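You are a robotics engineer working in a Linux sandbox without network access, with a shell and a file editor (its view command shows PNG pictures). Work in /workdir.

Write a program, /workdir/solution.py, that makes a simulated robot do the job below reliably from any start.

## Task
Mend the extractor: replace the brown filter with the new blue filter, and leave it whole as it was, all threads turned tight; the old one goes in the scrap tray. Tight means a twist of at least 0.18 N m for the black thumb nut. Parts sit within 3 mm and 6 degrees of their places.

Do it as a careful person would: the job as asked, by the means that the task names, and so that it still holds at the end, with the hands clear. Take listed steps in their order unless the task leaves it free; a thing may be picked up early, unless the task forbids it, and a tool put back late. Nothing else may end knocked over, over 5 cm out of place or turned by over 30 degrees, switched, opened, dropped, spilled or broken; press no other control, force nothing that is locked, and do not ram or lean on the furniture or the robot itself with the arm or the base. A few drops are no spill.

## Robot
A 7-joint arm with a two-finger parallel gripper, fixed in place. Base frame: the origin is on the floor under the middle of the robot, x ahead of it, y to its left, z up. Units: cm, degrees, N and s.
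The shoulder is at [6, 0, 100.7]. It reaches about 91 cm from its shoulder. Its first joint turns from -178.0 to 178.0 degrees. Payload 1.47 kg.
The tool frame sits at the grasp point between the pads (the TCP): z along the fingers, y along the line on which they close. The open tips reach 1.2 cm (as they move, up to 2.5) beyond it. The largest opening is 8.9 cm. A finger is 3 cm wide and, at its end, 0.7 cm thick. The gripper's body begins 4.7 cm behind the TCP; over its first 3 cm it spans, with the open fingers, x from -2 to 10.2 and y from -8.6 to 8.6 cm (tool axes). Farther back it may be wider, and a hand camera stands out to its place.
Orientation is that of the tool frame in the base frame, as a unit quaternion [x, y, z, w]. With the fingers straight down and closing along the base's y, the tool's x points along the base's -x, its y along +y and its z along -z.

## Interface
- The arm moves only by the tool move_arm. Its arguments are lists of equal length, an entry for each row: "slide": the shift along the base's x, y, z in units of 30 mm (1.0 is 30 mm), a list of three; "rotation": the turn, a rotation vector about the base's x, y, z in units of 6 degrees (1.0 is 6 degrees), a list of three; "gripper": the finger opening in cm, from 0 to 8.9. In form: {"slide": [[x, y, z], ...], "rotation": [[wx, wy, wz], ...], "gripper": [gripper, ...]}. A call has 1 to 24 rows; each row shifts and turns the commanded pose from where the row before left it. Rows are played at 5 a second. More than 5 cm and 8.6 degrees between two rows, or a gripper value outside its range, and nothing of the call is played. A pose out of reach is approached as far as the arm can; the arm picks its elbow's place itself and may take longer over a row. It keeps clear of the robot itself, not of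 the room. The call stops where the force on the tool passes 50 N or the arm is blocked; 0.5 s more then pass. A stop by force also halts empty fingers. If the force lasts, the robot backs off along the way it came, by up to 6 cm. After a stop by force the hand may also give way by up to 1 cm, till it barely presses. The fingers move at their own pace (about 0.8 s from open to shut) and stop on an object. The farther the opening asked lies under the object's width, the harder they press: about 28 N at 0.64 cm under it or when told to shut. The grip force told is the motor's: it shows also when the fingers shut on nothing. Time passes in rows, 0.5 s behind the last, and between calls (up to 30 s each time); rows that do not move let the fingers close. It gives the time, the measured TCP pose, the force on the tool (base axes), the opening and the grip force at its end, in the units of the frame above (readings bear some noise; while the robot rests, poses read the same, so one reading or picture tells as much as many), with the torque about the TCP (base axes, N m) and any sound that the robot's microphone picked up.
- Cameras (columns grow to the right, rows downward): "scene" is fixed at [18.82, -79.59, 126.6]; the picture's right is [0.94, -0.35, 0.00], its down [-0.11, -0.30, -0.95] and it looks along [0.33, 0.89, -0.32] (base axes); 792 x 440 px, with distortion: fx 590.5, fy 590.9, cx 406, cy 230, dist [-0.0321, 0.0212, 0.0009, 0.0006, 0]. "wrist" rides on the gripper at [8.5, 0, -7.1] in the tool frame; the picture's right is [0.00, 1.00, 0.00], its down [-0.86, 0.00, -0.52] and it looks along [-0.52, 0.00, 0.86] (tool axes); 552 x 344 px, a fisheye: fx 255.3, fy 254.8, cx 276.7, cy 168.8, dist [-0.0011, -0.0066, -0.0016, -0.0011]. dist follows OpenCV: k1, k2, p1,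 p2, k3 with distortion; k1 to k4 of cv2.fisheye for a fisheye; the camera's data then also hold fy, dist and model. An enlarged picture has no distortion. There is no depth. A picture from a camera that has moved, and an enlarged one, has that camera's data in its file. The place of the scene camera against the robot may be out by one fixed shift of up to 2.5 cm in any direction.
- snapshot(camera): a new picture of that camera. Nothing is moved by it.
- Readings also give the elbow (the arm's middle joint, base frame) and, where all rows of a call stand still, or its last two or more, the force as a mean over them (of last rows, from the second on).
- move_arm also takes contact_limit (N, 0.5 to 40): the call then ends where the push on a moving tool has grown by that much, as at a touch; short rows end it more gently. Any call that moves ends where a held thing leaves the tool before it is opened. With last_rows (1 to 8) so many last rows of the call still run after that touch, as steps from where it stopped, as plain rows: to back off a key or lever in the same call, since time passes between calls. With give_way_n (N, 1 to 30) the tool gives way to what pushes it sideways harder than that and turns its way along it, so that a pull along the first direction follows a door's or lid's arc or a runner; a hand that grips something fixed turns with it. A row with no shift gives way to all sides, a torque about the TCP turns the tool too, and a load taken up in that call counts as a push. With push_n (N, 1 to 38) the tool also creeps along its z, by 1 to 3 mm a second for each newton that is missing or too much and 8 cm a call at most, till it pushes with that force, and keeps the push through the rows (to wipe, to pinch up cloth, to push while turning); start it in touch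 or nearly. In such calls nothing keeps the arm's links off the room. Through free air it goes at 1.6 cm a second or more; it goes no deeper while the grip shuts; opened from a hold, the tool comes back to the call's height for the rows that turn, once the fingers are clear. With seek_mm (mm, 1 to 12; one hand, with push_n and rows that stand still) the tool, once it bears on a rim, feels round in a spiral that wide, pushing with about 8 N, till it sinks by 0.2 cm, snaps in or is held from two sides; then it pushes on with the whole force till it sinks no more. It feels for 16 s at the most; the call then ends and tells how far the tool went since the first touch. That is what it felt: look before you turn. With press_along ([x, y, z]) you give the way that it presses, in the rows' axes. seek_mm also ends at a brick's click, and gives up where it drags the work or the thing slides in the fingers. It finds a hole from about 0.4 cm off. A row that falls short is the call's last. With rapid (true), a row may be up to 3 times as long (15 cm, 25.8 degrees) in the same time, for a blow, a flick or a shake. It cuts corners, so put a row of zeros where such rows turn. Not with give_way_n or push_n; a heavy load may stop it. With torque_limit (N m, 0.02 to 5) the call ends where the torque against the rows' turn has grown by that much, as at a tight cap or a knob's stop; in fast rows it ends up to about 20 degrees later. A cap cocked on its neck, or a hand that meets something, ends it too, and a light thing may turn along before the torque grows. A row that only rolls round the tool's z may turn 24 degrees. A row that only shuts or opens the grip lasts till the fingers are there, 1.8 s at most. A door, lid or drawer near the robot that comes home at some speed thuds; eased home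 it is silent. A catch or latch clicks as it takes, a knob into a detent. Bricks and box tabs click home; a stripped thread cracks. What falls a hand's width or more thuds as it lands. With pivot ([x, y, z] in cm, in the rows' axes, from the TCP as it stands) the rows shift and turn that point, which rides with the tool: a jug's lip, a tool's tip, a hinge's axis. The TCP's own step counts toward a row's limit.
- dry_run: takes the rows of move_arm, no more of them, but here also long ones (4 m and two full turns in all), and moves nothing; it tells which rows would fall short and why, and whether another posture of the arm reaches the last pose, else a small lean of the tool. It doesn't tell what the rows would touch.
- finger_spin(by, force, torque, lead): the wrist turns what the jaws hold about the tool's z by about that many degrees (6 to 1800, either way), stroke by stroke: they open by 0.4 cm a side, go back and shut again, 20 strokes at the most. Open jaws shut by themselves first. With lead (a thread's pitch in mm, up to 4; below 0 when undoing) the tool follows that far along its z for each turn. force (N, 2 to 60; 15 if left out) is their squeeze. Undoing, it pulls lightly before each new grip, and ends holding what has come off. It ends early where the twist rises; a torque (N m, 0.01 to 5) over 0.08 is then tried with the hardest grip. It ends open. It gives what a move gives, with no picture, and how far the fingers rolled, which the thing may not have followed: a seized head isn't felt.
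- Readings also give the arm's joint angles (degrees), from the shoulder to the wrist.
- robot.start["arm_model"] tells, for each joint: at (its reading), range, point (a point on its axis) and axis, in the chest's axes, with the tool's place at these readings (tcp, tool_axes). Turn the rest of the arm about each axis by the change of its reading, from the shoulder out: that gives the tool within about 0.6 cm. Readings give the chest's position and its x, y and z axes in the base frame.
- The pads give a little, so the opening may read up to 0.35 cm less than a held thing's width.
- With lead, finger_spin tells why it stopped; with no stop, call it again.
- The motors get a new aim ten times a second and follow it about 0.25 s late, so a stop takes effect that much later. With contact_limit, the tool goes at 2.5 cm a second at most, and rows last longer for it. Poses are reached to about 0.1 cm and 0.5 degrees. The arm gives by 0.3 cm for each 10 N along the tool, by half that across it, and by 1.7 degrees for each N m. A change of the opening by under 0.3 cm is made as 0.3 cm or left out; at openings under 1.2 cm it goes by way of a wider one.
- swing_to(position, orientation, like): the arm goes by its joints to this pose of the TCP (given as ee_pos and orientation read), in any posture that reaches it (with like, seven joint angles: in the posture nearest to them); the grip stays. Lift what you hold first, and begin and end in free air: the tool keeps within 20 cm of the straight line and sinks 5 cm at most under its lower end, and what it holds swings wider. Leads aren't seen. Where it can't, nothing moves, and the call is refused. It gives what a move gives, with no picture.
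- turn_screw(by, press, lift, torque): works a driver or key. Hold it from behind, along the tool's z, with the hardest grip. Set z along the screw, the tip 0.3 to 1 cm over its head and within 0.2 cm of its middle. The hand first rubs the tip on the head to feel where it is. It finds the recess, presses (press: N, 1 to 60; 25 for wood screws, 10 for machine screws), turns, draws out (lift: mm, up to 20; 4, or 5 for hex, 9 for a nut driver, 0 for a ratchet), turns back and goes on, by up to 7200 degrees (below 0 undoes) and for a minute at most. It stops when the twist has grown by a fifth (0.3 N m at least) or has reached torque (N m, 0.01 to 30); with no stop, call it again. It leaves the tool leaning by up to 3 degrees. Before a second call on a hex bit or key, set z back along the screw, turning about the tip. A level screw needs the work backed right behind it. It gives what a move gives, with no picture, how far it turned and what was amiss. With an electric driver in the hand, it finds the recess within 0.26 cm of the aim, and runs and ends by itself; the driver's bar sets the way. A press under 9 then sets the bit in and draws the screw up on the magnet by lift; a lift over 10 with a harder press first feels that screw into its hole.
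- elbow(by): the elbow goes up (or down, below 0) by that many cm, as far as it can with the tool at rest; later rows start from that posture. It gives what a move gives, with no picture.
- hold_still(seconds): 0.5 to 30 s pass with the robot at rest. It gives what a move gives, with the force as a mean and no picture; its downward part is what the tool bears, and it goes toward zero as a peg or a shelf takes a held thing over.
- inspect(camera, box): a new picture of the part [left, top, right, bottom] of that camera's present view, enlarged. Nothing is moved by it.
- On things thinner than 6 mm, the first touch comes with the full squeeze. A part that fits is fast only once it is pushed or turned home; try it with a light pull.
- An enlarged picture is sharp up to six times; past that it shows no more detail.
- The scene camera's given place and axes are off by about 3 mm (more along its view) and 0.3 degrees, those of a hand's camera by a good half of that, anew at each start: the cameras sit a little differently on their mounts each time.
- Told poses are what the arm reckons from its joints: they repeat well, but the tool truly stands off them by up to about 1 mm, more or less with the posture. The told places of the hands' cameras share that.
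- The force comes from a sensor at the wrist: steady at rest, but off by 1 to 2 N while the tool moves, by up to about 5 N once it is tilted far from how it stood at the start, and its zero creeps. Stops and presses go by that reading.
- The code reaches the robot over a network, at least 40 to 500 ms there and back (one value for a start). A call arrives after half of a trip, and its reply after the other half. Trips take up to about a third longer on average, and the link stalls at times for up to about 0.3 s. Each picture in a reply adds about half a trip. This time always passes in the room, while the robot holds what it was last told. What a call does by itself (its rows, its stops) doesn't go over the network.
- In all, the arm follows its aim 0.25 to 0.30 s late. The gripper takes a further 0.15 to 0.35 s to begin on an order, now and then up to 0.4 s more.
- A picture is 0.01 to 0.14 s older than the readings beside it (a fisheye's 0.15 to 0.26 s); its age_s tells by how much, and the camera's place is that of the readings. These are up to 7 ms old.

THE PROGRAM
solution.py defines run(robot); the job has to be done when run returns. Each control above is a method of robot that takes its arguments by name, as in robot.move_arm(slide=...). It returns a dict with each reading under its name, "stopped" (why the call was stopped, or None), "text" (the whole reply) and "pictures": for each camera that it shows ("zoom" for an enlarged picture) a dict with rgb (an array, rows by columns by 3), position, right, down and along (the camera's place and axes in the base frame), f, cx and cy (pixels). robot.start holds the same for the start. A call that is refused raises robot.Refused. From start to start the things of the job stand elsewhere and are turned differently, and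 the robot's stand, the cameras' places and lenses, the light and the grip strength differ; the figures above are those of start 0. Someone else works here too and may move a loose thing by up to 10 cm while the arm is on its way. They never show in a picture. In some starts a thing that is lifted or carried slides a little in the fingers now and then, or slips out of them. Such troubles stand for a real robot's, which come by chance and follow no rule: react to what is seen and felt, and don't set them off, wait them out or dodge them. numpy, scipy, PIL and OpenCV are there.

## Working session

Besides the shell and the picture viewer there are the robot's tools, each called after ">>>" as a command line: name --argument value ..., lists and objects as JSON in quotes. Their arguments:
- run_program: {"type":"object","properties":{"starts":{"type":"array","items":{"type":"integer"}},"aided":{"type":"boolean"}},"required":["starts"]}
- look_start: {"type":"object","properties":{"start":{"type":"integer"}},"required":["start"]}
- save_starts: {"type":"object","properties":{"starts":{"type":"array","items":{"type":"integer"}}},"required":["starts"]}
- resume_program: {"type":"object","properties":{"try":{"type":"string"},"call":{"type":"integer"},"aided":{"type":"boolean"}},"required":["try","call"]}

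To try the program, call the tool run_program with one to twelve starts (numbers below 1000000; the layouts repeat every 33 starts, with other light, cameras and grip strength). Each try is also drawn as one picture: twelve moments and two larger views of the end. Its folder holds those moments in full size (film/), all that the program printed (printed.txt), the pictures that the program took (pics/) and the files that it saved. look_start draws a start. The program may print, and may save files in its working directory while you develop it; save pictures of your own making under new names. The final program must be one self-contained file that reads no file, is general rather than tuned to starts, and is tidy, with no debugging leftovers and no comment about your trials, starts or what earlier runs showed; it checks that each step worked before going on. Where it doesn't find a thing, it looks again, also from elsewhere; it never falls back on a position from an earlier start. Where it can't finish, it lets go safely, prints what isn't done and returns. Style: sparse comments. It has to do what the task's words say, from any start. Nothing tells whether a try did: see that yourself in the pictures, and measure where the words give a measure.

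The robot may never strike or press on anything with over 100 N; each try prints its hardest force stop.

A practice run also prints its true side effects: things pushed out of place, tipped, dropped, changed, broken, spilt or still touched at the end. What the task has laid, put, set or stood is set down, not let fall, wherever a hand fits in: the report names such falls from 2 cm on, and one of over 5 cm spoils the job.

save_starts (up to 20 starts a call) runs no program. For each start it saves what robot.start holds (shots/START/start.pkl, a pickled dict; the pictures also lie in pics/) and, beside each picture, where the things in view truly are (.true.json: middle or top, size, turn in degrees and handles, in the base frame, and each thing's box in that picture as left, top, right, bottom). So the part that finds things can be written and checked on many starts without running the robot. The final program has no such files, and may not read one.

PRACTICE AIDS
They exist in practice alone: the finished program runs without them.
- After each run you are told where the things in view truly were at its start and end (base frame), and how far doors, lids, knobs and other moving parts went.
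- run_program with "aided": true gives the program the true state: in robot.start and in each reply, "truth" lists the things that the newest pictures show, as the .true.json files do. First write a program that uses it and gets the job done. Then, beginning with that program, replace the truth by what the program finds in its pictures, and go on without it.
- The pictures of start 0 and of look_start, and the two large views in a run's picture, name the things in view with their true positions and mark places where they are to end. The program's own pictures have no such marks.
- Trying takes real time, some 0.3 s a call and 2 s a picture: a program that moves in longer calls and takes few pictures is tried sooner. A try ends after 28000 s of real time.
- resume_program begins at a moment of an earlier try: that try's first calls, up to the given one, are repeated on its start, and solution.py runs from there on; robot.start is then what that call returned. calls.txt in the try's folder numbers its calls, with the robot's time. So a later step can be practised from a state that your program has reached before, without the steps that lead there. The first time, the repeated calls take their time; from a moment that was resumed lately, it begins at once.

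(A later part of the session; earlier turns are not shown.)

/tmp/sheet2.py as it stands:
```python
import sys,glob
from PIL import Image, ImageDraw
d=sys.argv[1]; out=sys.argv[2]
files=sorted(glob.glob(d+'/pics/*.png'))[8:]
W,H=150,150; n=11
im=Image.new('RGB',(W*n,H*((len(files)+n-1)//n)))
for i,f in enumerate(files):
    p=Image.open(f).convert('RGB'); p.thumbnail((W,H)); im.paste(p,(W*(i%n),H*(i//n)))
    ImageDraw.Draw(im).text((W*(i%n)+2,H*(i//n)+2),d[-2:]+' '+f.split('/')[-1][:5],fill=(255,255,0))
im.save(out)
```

View /tmp/t50.png

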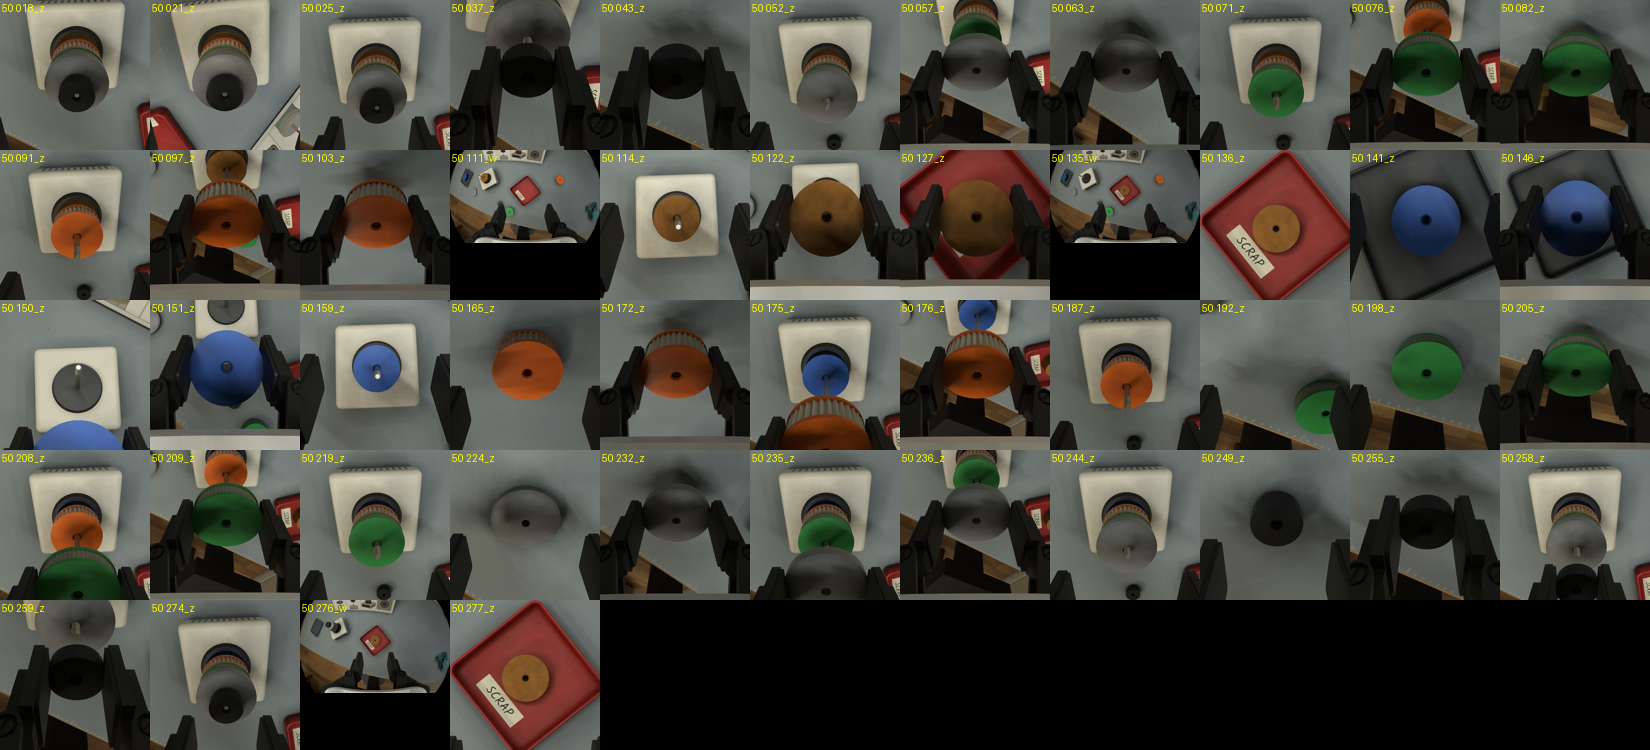

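>>> run_program --starts '[64,65,66,67,68,69,70,71,72]'

```text
start 64: the program ran to its end; ended at 821 s after 255 calls; force stops 0; side effects: none; picture: runs/030_start64/film.png
truly, at the start (base frame, cm): white fume extractor middle [58.2, 45.5, 81.3], turned -97.0 degrees; blue filter middle [63.4, 63.1, 75.7], turned -59.0 degrees; pleated paper filter middle [58.2, 45.5, 83.4], turned -97.0 degrees; green felt filter middle [58.2, 45.5, 85.4], turned -97.0 degrees; grey filter cover middle [58.2, 45.5, 86.7], turned -97.0 degrees; black thumb nut middle [58.2, 45.5, 88.1], turned -97.0 degrees; brown filter middle [58.2, 45.5, 80.9], turned -97.0 degrees; scrap tray top [59.1, 13.1, 74.4], turned -88.0 degrees; scrap tray middle [59.1, 13.1, 75.2], turned -88.0 degrees
truly, at the end (base frame, cm): white fume extractor middle [58.1, 45.5, 81.3], turned -96.0 degrees; blue filter middle [58.0, 45.5, 80.9], turned -67.0 degrees; pleated paper filter middle [58.0, 45.5, 83.4], turned -97.0 degrees; green felt filter middle [58.1, 45.5, 85.4], turned -98.0 degrees; grey filter cover middle [58.1, 45.6, 86.7], turned -97.0 degrees; black thumb nut middle [58.1, 45.5, 88.1], turned -128.0 degrees; brown filter middle [59.1, 13.2, 75.7], turned -123.0 degrees; scrap tray top [59.1, 13.1, 74.4], turned -88.0 degrees; scrap tray middle [59.1, 13.1, 75.2], turned -88.0 degrees
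The blue filter is in, the nut is tight and the brown filter is in the scrap tray.

start 65: the program ran to its end; ended at 822 s after 239 calls; force stops 0; side effects: none; picture: runs/030_start65/film.png
truly, at the start (base frame, cm): white fume extractor middle [48.1, 22.6, 81.3], turned -44.0 degrees; blue filter middle [48.8, 51.2, 75.7], turned -61.0 degrees; pleated paper filter middle [48.1, 22.6, 83.4], turned -44.0 degrees; green felt filter middle [48.1, 22.6, 85.4], turned -44.0 degrees; grey filter cover middle [48.1, 22.6, 86.7], turned -44.0 degrees; black thumb nut middle [48.1, 22.6, 88.1], turned -44.0 degrees; brown filter middle [48.1, 22.6, 80.9], turned -44.0 degrees; scrap tray top [50.9, 0.2, 74.4], turned -74.0 degrees; spares tray middle [48.8, 51.2, 74.6], turned -61.0 degrees
truly, at the end (base frame, cm): white fume extractor middle [48.1, 22.6, 81.3], turned -44.0 degrees; blue filter middle [48.2, 22.7, 80.9], turned -113.0 degrees; pleated paper filter middle [48.2, 22.6, 83.4], turned -45.0 degrees; green felt filter middle [48.2, 22.6, 85.4], turned -45.0 degrees; grey filter cover middle [48.2, 22.6, 86.7], turned -45.0 degrees; black thumb nut middle [48.1, 22.6, 88.1], turned -86.0 degrees; brown filter middle [50.9, 0.2, 75.7], turned -61.0 degrees; scrap tray top [50.9, 0.2, 74.4], turned -74.0 degrees; scrap tray middle [50.9, 0.2, 75.2], turned -74.0 degrees; extractor leaflet middle [83.0, 14.2, 87.3], turned -89.0 degrees
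The blue filter is in, the nut is tight and the brown filter is in the scrap tray.

start 66: the program ran to its end; ended at 796 s after 237 calls; force stops 0; side effects: none; picture: runs/030_start66/film.png
truly, at the start (base frame, cm): white fume extractor middle [57.5, 25.5, 81.3], turned -56.0 degrees; blue filter middle [49.8, 61.9, 75.7], turned -83.0 degrees; pleated paper filter middle [57.5, 25.5, 83.4], turned -56.0 degrees; green felt filter middle [57.5, 25.5, 85.4], turned -56.0 degrees; grey filter cover middle [57.5, 25.5, 86.7], turned -56.0 degrees; black thumb nut middle [57.5, 25.5, 88.1], turned -56.0 degrees; brown filter middle [57.5, 25.5, 80.9], turned -56.0 degrees; scrap tray top [53.8, 4.7, 74.4], turned -107.0 degrees; scrap tray middle [53.8, 4.7, 75.2], turned -107.0 degrees
truly, at the end (base frame, cm): white fume extractor middle [57.5, 25.5, 81.3], turned -56.0 degrees; blue filter middle [57.5, 25.5, 80.9], turned -115.0 degrees; pleated paper filter middle [57.6, 25.5, 83.4], turned -54.0 degrees; green felt filter middle [57.5, 25.6, 85.4], turned -55.0 degrees; grey filter cover middle [57.5, 25.5, 86.7], turned -55.0 degrees; black thumb nut middle [57.5, 25.5, 88.1], turned 97.0 degrees; brown filter middle [53.9, 4.8, 75.7], turned -76.0 degrees; scrap tray top [53.8, 4.7, 74.4], turned -107.0 degrees; scrap tray middle [53.8, 4.7, 75.2], turned -107.0 degrees; extractor leaflet middle [83.7, 29.6, 87.3], turned -73.0 degrees
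The blue filter is in, the nut is tight and the brown filter is in the scrap tray.

start 67: the program ran to its end; ended at 813 s after 238 calls; force stops 0; side effects: none; picture: runs/030_start67/film.png
truly, at the start (base frame, cm): white fume extractor middle [57.9, 22.4, 81.3], turned -89.0 degrees; blue filter middle [49.1, 46.2, 75.7], turned -106.0 degrees; pleated paper filter middle [57.9, 22.4, 83.4], turned -89.0 degrees; green felt filter middle [57.9, 22.4, 85.4], turned -89.0 degrees; grey filter cover middle [57.9, 22.4, 86.7], turned -89.0 degrees; black thumb nut middle [57.9, 22.4, 88.1], turned -89.0 degrees; brown filter middle [57.9, 22.4, 80.9], turned -89.0 degrees; scrap tray top [49.8, -2.3, 74.4], turned -99.0 degrees; scrap tray middle [49.8, -2.3, 75.2], turned -99.0 degrees
truly, at the end (base frame, cm): white fume extractor middle [57.9, 22.4, 81.3], turned -89.0 degrees; blue filter middle [58.0, 22.5, 80.9], turned -130.0 degrees; pleated paper filter middle [58.0, 22.5, 83.4], turned -88.0 degrees; green felt filter middle [58.0, 22.5, 85.4], turned -88.0 degrees; grey filter cover middle [58.0, 22.5, 86.7], turned -88.0 degrees; black thumb nut middle [57.9, 22.4, 88.1], turned 62.0 degrees; brown filter middle [49.9, -2.2, 75.7], turned -147.0 degrees; scrap tray top [49.8, -2.3, 74.4], turned -99.0 degrees; scrap tray middle [49.8, -2.3, 75.2], turned -99.0 degrees
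The blue filter is in, the nut is tight and the brown filter is in the scrap tray.

start 68: the program ran to its end; ended at 754 s after 245 calls; force stops 0; side effects: none; picture: runs/030_start68/film.png
truly, at the start (base frame, cm): white fume extractor middle [49.7, 30.2, 81.3], turned -84.0 degrees; blue filter middle [49.6, 64.6, 75.7], turned -114.0 degrees; pleated paper filter middle [49.7, 30.2, 83.4], turned -84.0 degrees; green felt filter middle [49.7, 30.2, 85.4], turned -84.0 degrees; grey filter cover middle [49.7, 30.2, 86.7], turned -84.0 degrees; black thumb nut middle [49.7, 30.2, 88.1], turned -84.0 degrees; brown filter middle [49.7, 30.2, 80.9], turned -84.0 degrees; scrap tray top [45.6, 10.7, 74.4], turned -74.0 degrees; scrap tray middle [45.6, 10.7, 75.2], turned -74.0 degrees
truly, at the end (base frame, cm): white fume extractor middle [49.7, 30.2, 81.3], turned -84.0 degrees; blue filter middle [49.7, 30.2, 80.9], turned -136.0 degrees; pleated paper filter middle [49.8, 30.2, 83.4], turned -85.0 degrees; green felt filter middle [49.7, 30.2, 85.4], turned -85.0 degrees; grey filter cover middle [49.7, 30.2, 86.7], turned -85.0 degrees; black thumb nut middle [49.7, 30.2, 88.1], turned 62.0 degrees; brown filter middle [45.7, 10.8, 75.7], turned -155.0 degrees; scrap tray top [45.6, 10.7, 74.4], turned -74.0 degrees; scrap tray middle [45.6, 10.7, 75.2], turned -74.0 degrees; extractor leaflet middle [78.0, 33.9, 87.3], turned -90.0 degrees
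The blue filter is in, the nut is tight and the brown filter is in the scrap tray.

start 69: the program ran to its end; ended at 774 s after 253 calls; force stops 0; side effects: none; picture: runs/030_start69/film.png
truly, at the start (base frame, cm): white fume extractor middle [48.6, 37.7, 81.3], turned -122.0 degrees; blue filter middle [49.3, 67.4, 75.7], turned -94.0 degrees; pleated paper filter middle [48.6, 37.7, 83.4], turned -122.0 degrees; green felt filter middle [48.6, 37.7, 85.4], turned -122.0 degrees; grey filter cover middle [48.6, 37.7, 86.7], turned -122.0 degrees; black thumb nut middle [48.6, 37.7, 88.1], turned -122.0 degrees; brown filter middle [48.6, 37.7, 80.9], turned -122.0 degrees; scrap tray top [54.1, 18.8, 74.4], turned -90.0 degrees; scrap tray middle [54.1, 18.8, 75.2], turned -90.0 degrees
truly, at the end (base frame, cm): white fume extractor middle [48.6, 37.6, 81.3], turned -122.0 degrees; blue filter middle [48.7, 37.6, 80.9], turned -108.0 degrees; pleated paper filter middle [48.6, 37.7, 83.4], turned -123.0 degrees; green felt filter middle [48.6, 37.7, 85.4], turned -123.0 degrees; grey filter cover middle [48.6, 37.7, 86.7], turned -123.0 degrees; black thumb nut middle [48.6, 37.6, 88.1], turned 22.0 degrees; brown filter middle [54.2, 18.9, 75.7], turned -151.0 degrees; scrap tray top [54.1, 18.8, 74.4], turned -90.0 degrees; scrap tray middle [54.1, 18.8, 75.2], turned -90.0 degrees; extractor leaflet middle [80.4, 34.5, 87.3], turned -96.0 degrees
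The blue filter is in, the nut is tight and the brown filter is in the scrap tray.

start 70: the program ran to its end; ended at 805 s after 239 calls; force stops 0; side effects: none; picture: runs/030_start70/film.png
truly, at the start (base frame, cm): white fume extractor middle [48.1, 41.4, 81.3], turned -146.0 degrees; blue filter middle [52.9, 62.6, 75.7], turned -81.0 degrees; pleated paper filter middle [48.1, 41.4, 83.4], turned -146.0 degrees; green felt filter middle [48.1, 41.4, 85.4], turned -146.0 degrees; grey filter cover middle [48.1, 41.4, 86.7], turned -146.0 degrees; black thumb nut middle [48.1, 41.4, 88.1], turned -146.0 degrees; brown filter middle [48.1, 41.4, 80.9], turned -146.0 degrees; scrap tray top [55.3, 7.8, 74.4], turned -95.0 degrees; scrap tray middle [55.3, 7.8, 75.2], turned -95.0 degrees
truly, at the end (base frame, cm): white fume extractor middle [48.0, 41.4, 81.3], turned -146.0 degrees; blue filter middle [48.0, 41.4, 80.9], turned -89.0 degrees; pleated paper filter middle [48.1, 41.5, 83.4], turned -147.0 degrees; green felt filter middle [48.0, 41.5, 85.4], turned -147.0 degrees; grey filter cover middle [48.0, 41.4, 86.7], turned -146.0 degrees; black thumb nut middle [48.0, 41.4, 88.1], turned 169.0 degrees; brown filter middle [55.4, 7.9, 75.7], turned 177.0 degrees; scrap tray top [55.3, 7.8, 74.4], turned -95.0 degrees; scrap tray middle [55.3, 7.8, 75.2], turned -95.0 degrees
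The blue filter is in, the nut is tight and the brown filter is in the scrap tray.

start 71: the program ran to its end; ended at 810 s after 254 calls; force stops 0; side effects: none; picture: runs/030_start71/film.png
truly, at the start (base frame, cm): white fume extractor middle [43.4, 28.3, 81.3], turned -84.0 degrees; blue filter middle [47.2, 60.3, 75.7], turned -58.0 degrees; pleated paper filter middle [43.4, 28.3, 83.4], turned -84.0 degrees; green felt filter middle [43.4, 28.3, 85.4], turned -84.0 degrees; grey filter cover middle [43.4, 28.3, 86.7], turned -84.0 degrees; black thumb nut middle [43.4, 28.3, 88.1], turned -84.0 degrees; brown filter middle [43.4, 28.3, 80.9], turned -84.0 degrees; scrap tray top [46.1, 5.9, 74.4], turned -79.0 degrees; scrap tray middle [46.1, 5.9, 75.2], turned -79.0 degrees; extractor leaflet middle [76.0, 29.4, 87.3], turned -83.0 degrees
truly, at the end (base frame, cm): white fume extractor middle [43.4, 28.3, 81.3], turned -84.0 degrees; blue filter middle [43.5, 28.3, 80.9], turned -116.0 degrees; pleated paper filter middle [43.5, 28.3, 83.4], turned -84.0 degrees; green felt filter middle [43.4, 28.2, 85.4], turned -84.0 degrees; grey filter cover middle [43.5, 28.3, 86.7], turned -85.0 degrees; black thumb nut middle [43.4, 28.3, 88.1], turned -120.0 degrees; brown filter middle [46.2, 6.0, 75.7], turned -122.0 degrees; scrap tray top [46.1, 5.9, 74.4], turned -79.0 degrees; scrap tray middle [46.1, 5.9, 75.2], turned -79.0 degrees; extractor leaflet middle [76.0, 29.4, 87.3], turned -83.0 degrees
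The blue filter is in, the nut is tight and the brown filter is in the scrap tray.

start 72: the program ran to its end; ended at 826 s after 243 calls; force stops 0; side effects: none; picture: runs/030_start72/film.png
truly, at the start (base frame, cm): white fume extractor middle [63.3, 22.9, 81.3], turned -102.0 degrees; blue filter middle [64.3, 56.7, 75.7], turned -74.0 degrees; pleated paper filter middle [63.3, 22.9, 83.4], turned -102.0 degrees; green felt filter middle [63.3, 22.9, 85.4], turned -102.0 degrees; grey filter cover middle [63.3, 22.9, 86.7], turned -102.0 degrees; black thumb nut middle [63.3, 22.9, 88.1], turned -102.0 degrees; brown filter middle [63.3, 22.9, 80.9], turned -102.0 degrees; scrap tray top [70.8, -0.4, 74.4], turned -74.0 degrees; scrap tray middle [70.8, -0.4, 75.2], turned -74.0 degrees
truly, at the end (base frame, cm): white fume extractor middle [63.3, 22.9, 81.3], turned -102.0 degrees; blue filter middle [63.3, 22.9, 80.9], turned -97.0 degrees; pleated paper filter middle [63.3, 22.9, 83.4], turned -102.0 degrees; green felt filter middle [63.3, 22.9, 85.4], turned -102.0 degrees; grey filter cover middle [63.3, 22.9, 86.7], turned -102.0 degrees; black thumb nut middle [63.3, 22.9, 88.1], turned -146.0 degrees; brown filter middle [70.9, -0.3, 75.7], turned -124.0 degrees; scrap tray top [70.8, -0.4, 74.4], turned -74.0 degrees; scrap tray middle [70.8, -0.4, 75.2], turned -74.0 degrees
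The blue filter is in, the nut is tight and the brown filter is in the scrap tray.
```

```bash
cd /workdir && for d in runs/030_start*; do echo "${d##*start}: wrist $(ls $d/pics | grep -c wrist.png) zoom $(ls $d/pics | grep -c zoom.png) $(ls $d/pics | grep wrist.png | sed 's/_wrist.png//' | tr '\n' ' ')"; python3 /tmp/sheet2.py $d /tmp/t${d: -2}.png; done; grep -n "^TWIST" solution.py; cmp solution.py runs/030_start72/solution.py && echo same; grep -n "#" solution.py | head -40; grep -n "^import\|^from" solution.py
```

```text
64: wrist 9 zoom 48 000 003 006 009 012 111 133 249 282 
65: wrist 8 zoom 46 000 003 006 009 011 111 134 266 
66: wrist 8 zoom 46 000 004 006 009 011 111 133 264 
67: wrist 8 zoom 46 000 004 006 009 011 112 134 265 
68: wrist 8 zoom 46 000 003 006 008 011 116 139 271 
69: wrist 9 zoom 48 000 003 006 008 011 112 126 148 279 
70: wrist 8 zoom 46 000 003 006 009 012 114 136 265 
71: wrist 11 zoom 46 000 003 006 008 011 013 016 018 120 146 280 
72: wrist 8 zoom 46 000 004 006 009 011 113 135 269 
34:TWIST = 0.3
same
12:# foot and rim bound the outer wall; bite is where the finger tips end; all from the underside.
13:# hue is the middle and the spread of the colour's angle in Lab.
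22:# What shows when they lie upside down: the cover's flat side, the nut's brass insert.
26:# The extractor and the trays, heights from the bench top.
33:# N m: well over the 0.18 asked for, and too little to turn the loose extractor along.
49:# A picture that shows nothing of use can fail a fit with one of the latter two.
77:# ---------------------------------------------------------------- pictures
287:# ---------------------------------------------------------------- fitting round outlines
289:# An edge is (radius, height, kind); a solid (radius, from, to) may hide it.
410:# ---------------------------------------------------------------- the arm
576:# ---------------------------------------------------------------- the job
593:    # ---- room to move
688:    # ---- getting to know the bench
743:    # ---- looking
832:            # The grey cover can't be told by its colour, and the black nut only on the bare bench.
851:        # The black nut shows little of its outline against the fingers or a dark floor.
865:    # ---- taking
963:        # Leaning sideways keeps the wrist off the bench and well bent.
1027:    # ---- putting
1063:        # What slips on the way tends to roll on, so the way had better not lead to the front edge.
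1174:    # ---- the steps
2:from collections import namedtuple
3:from itertools import product
5:import cv2
6:import numpy as np
7:from scipy.ndimage import distance_transform_edt, gaussian_filter1d, label, maximum_filter
8:from scipy.optimize import least_squares
9:from scipy.signal import fftconvolve
10:from scipy.spatial.transform import Rotation
```

View /tmp/t64.png

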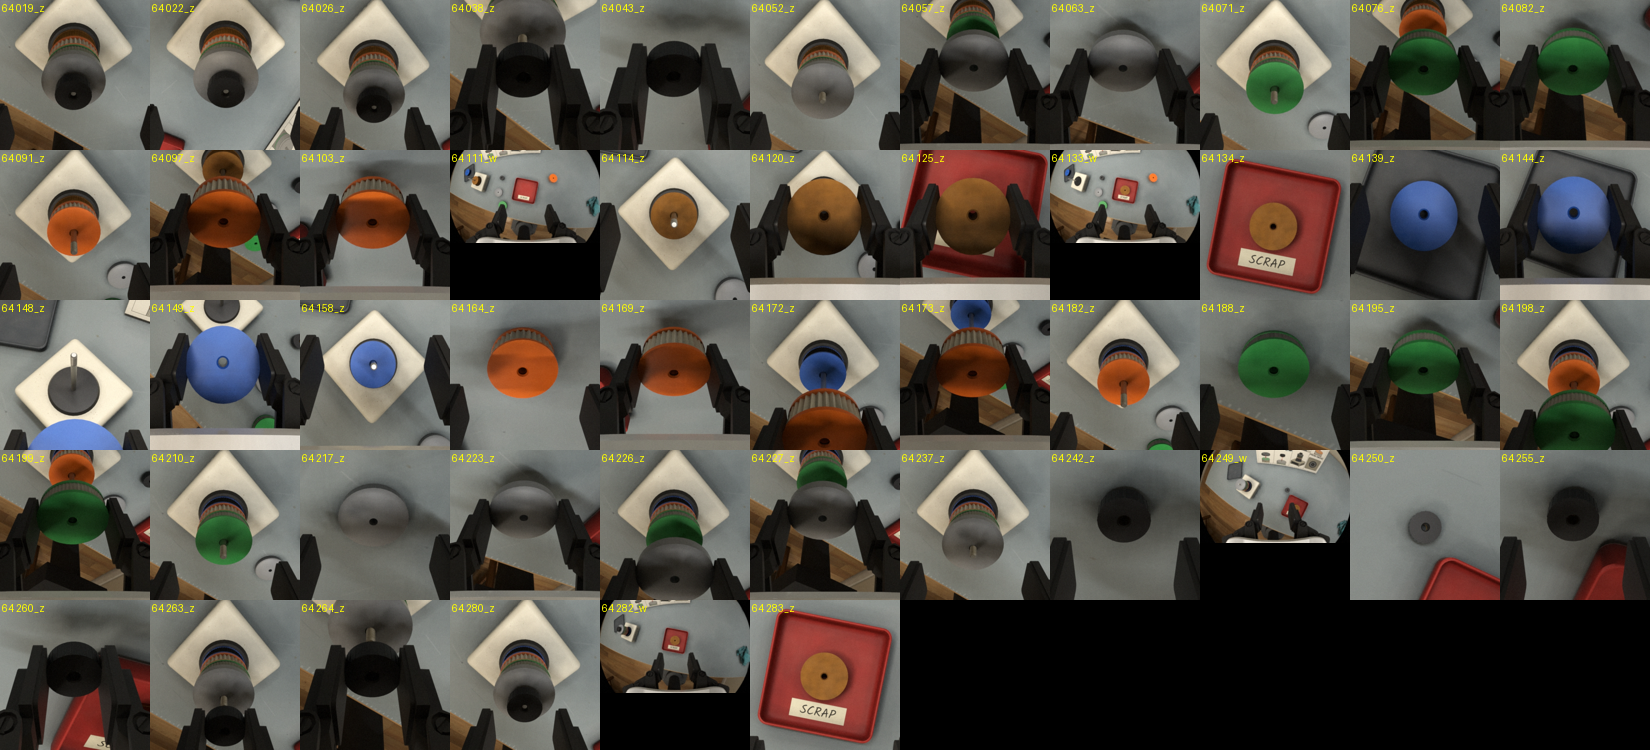

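View /tmp/t69.png

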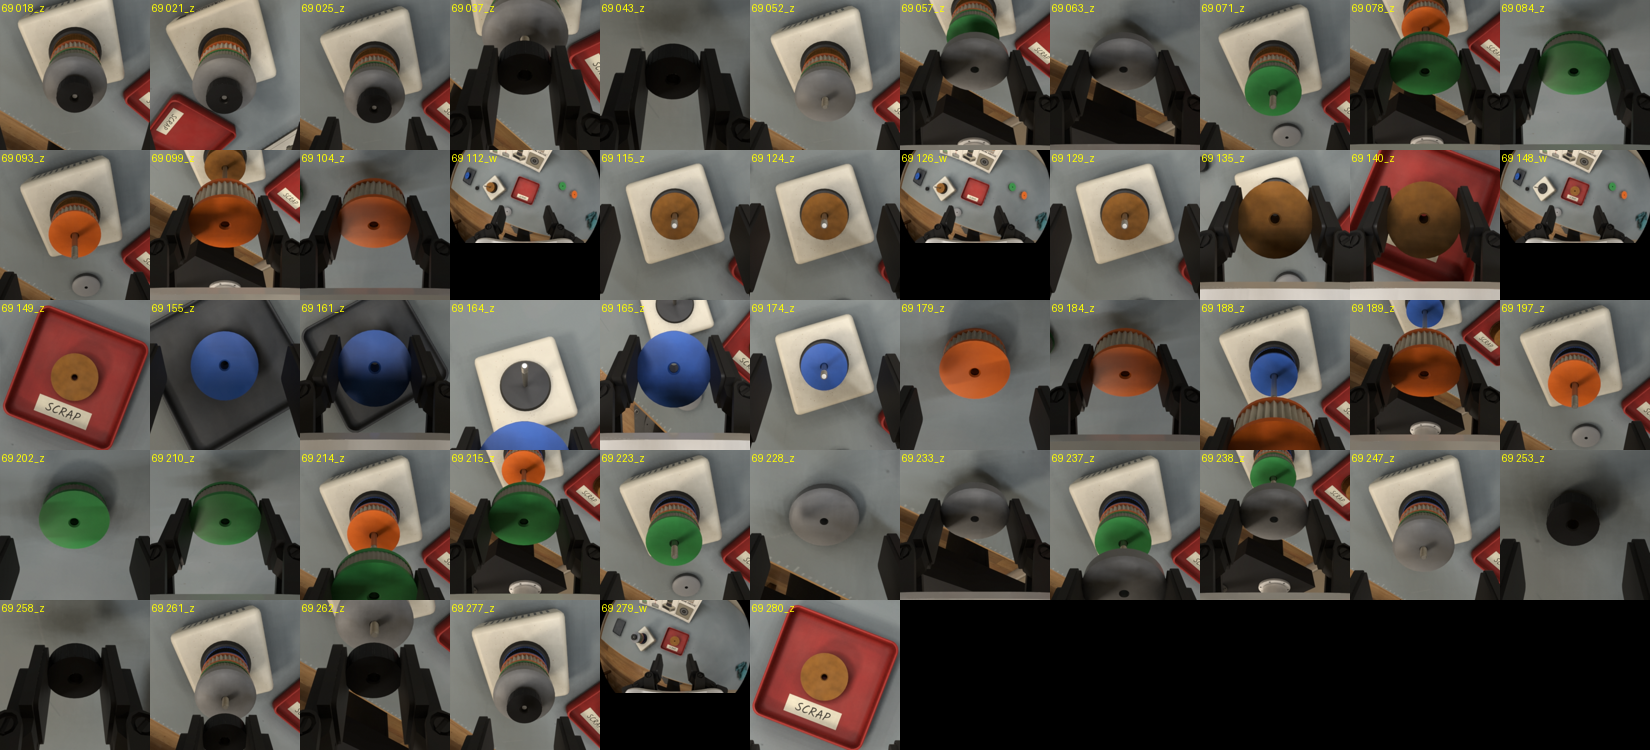

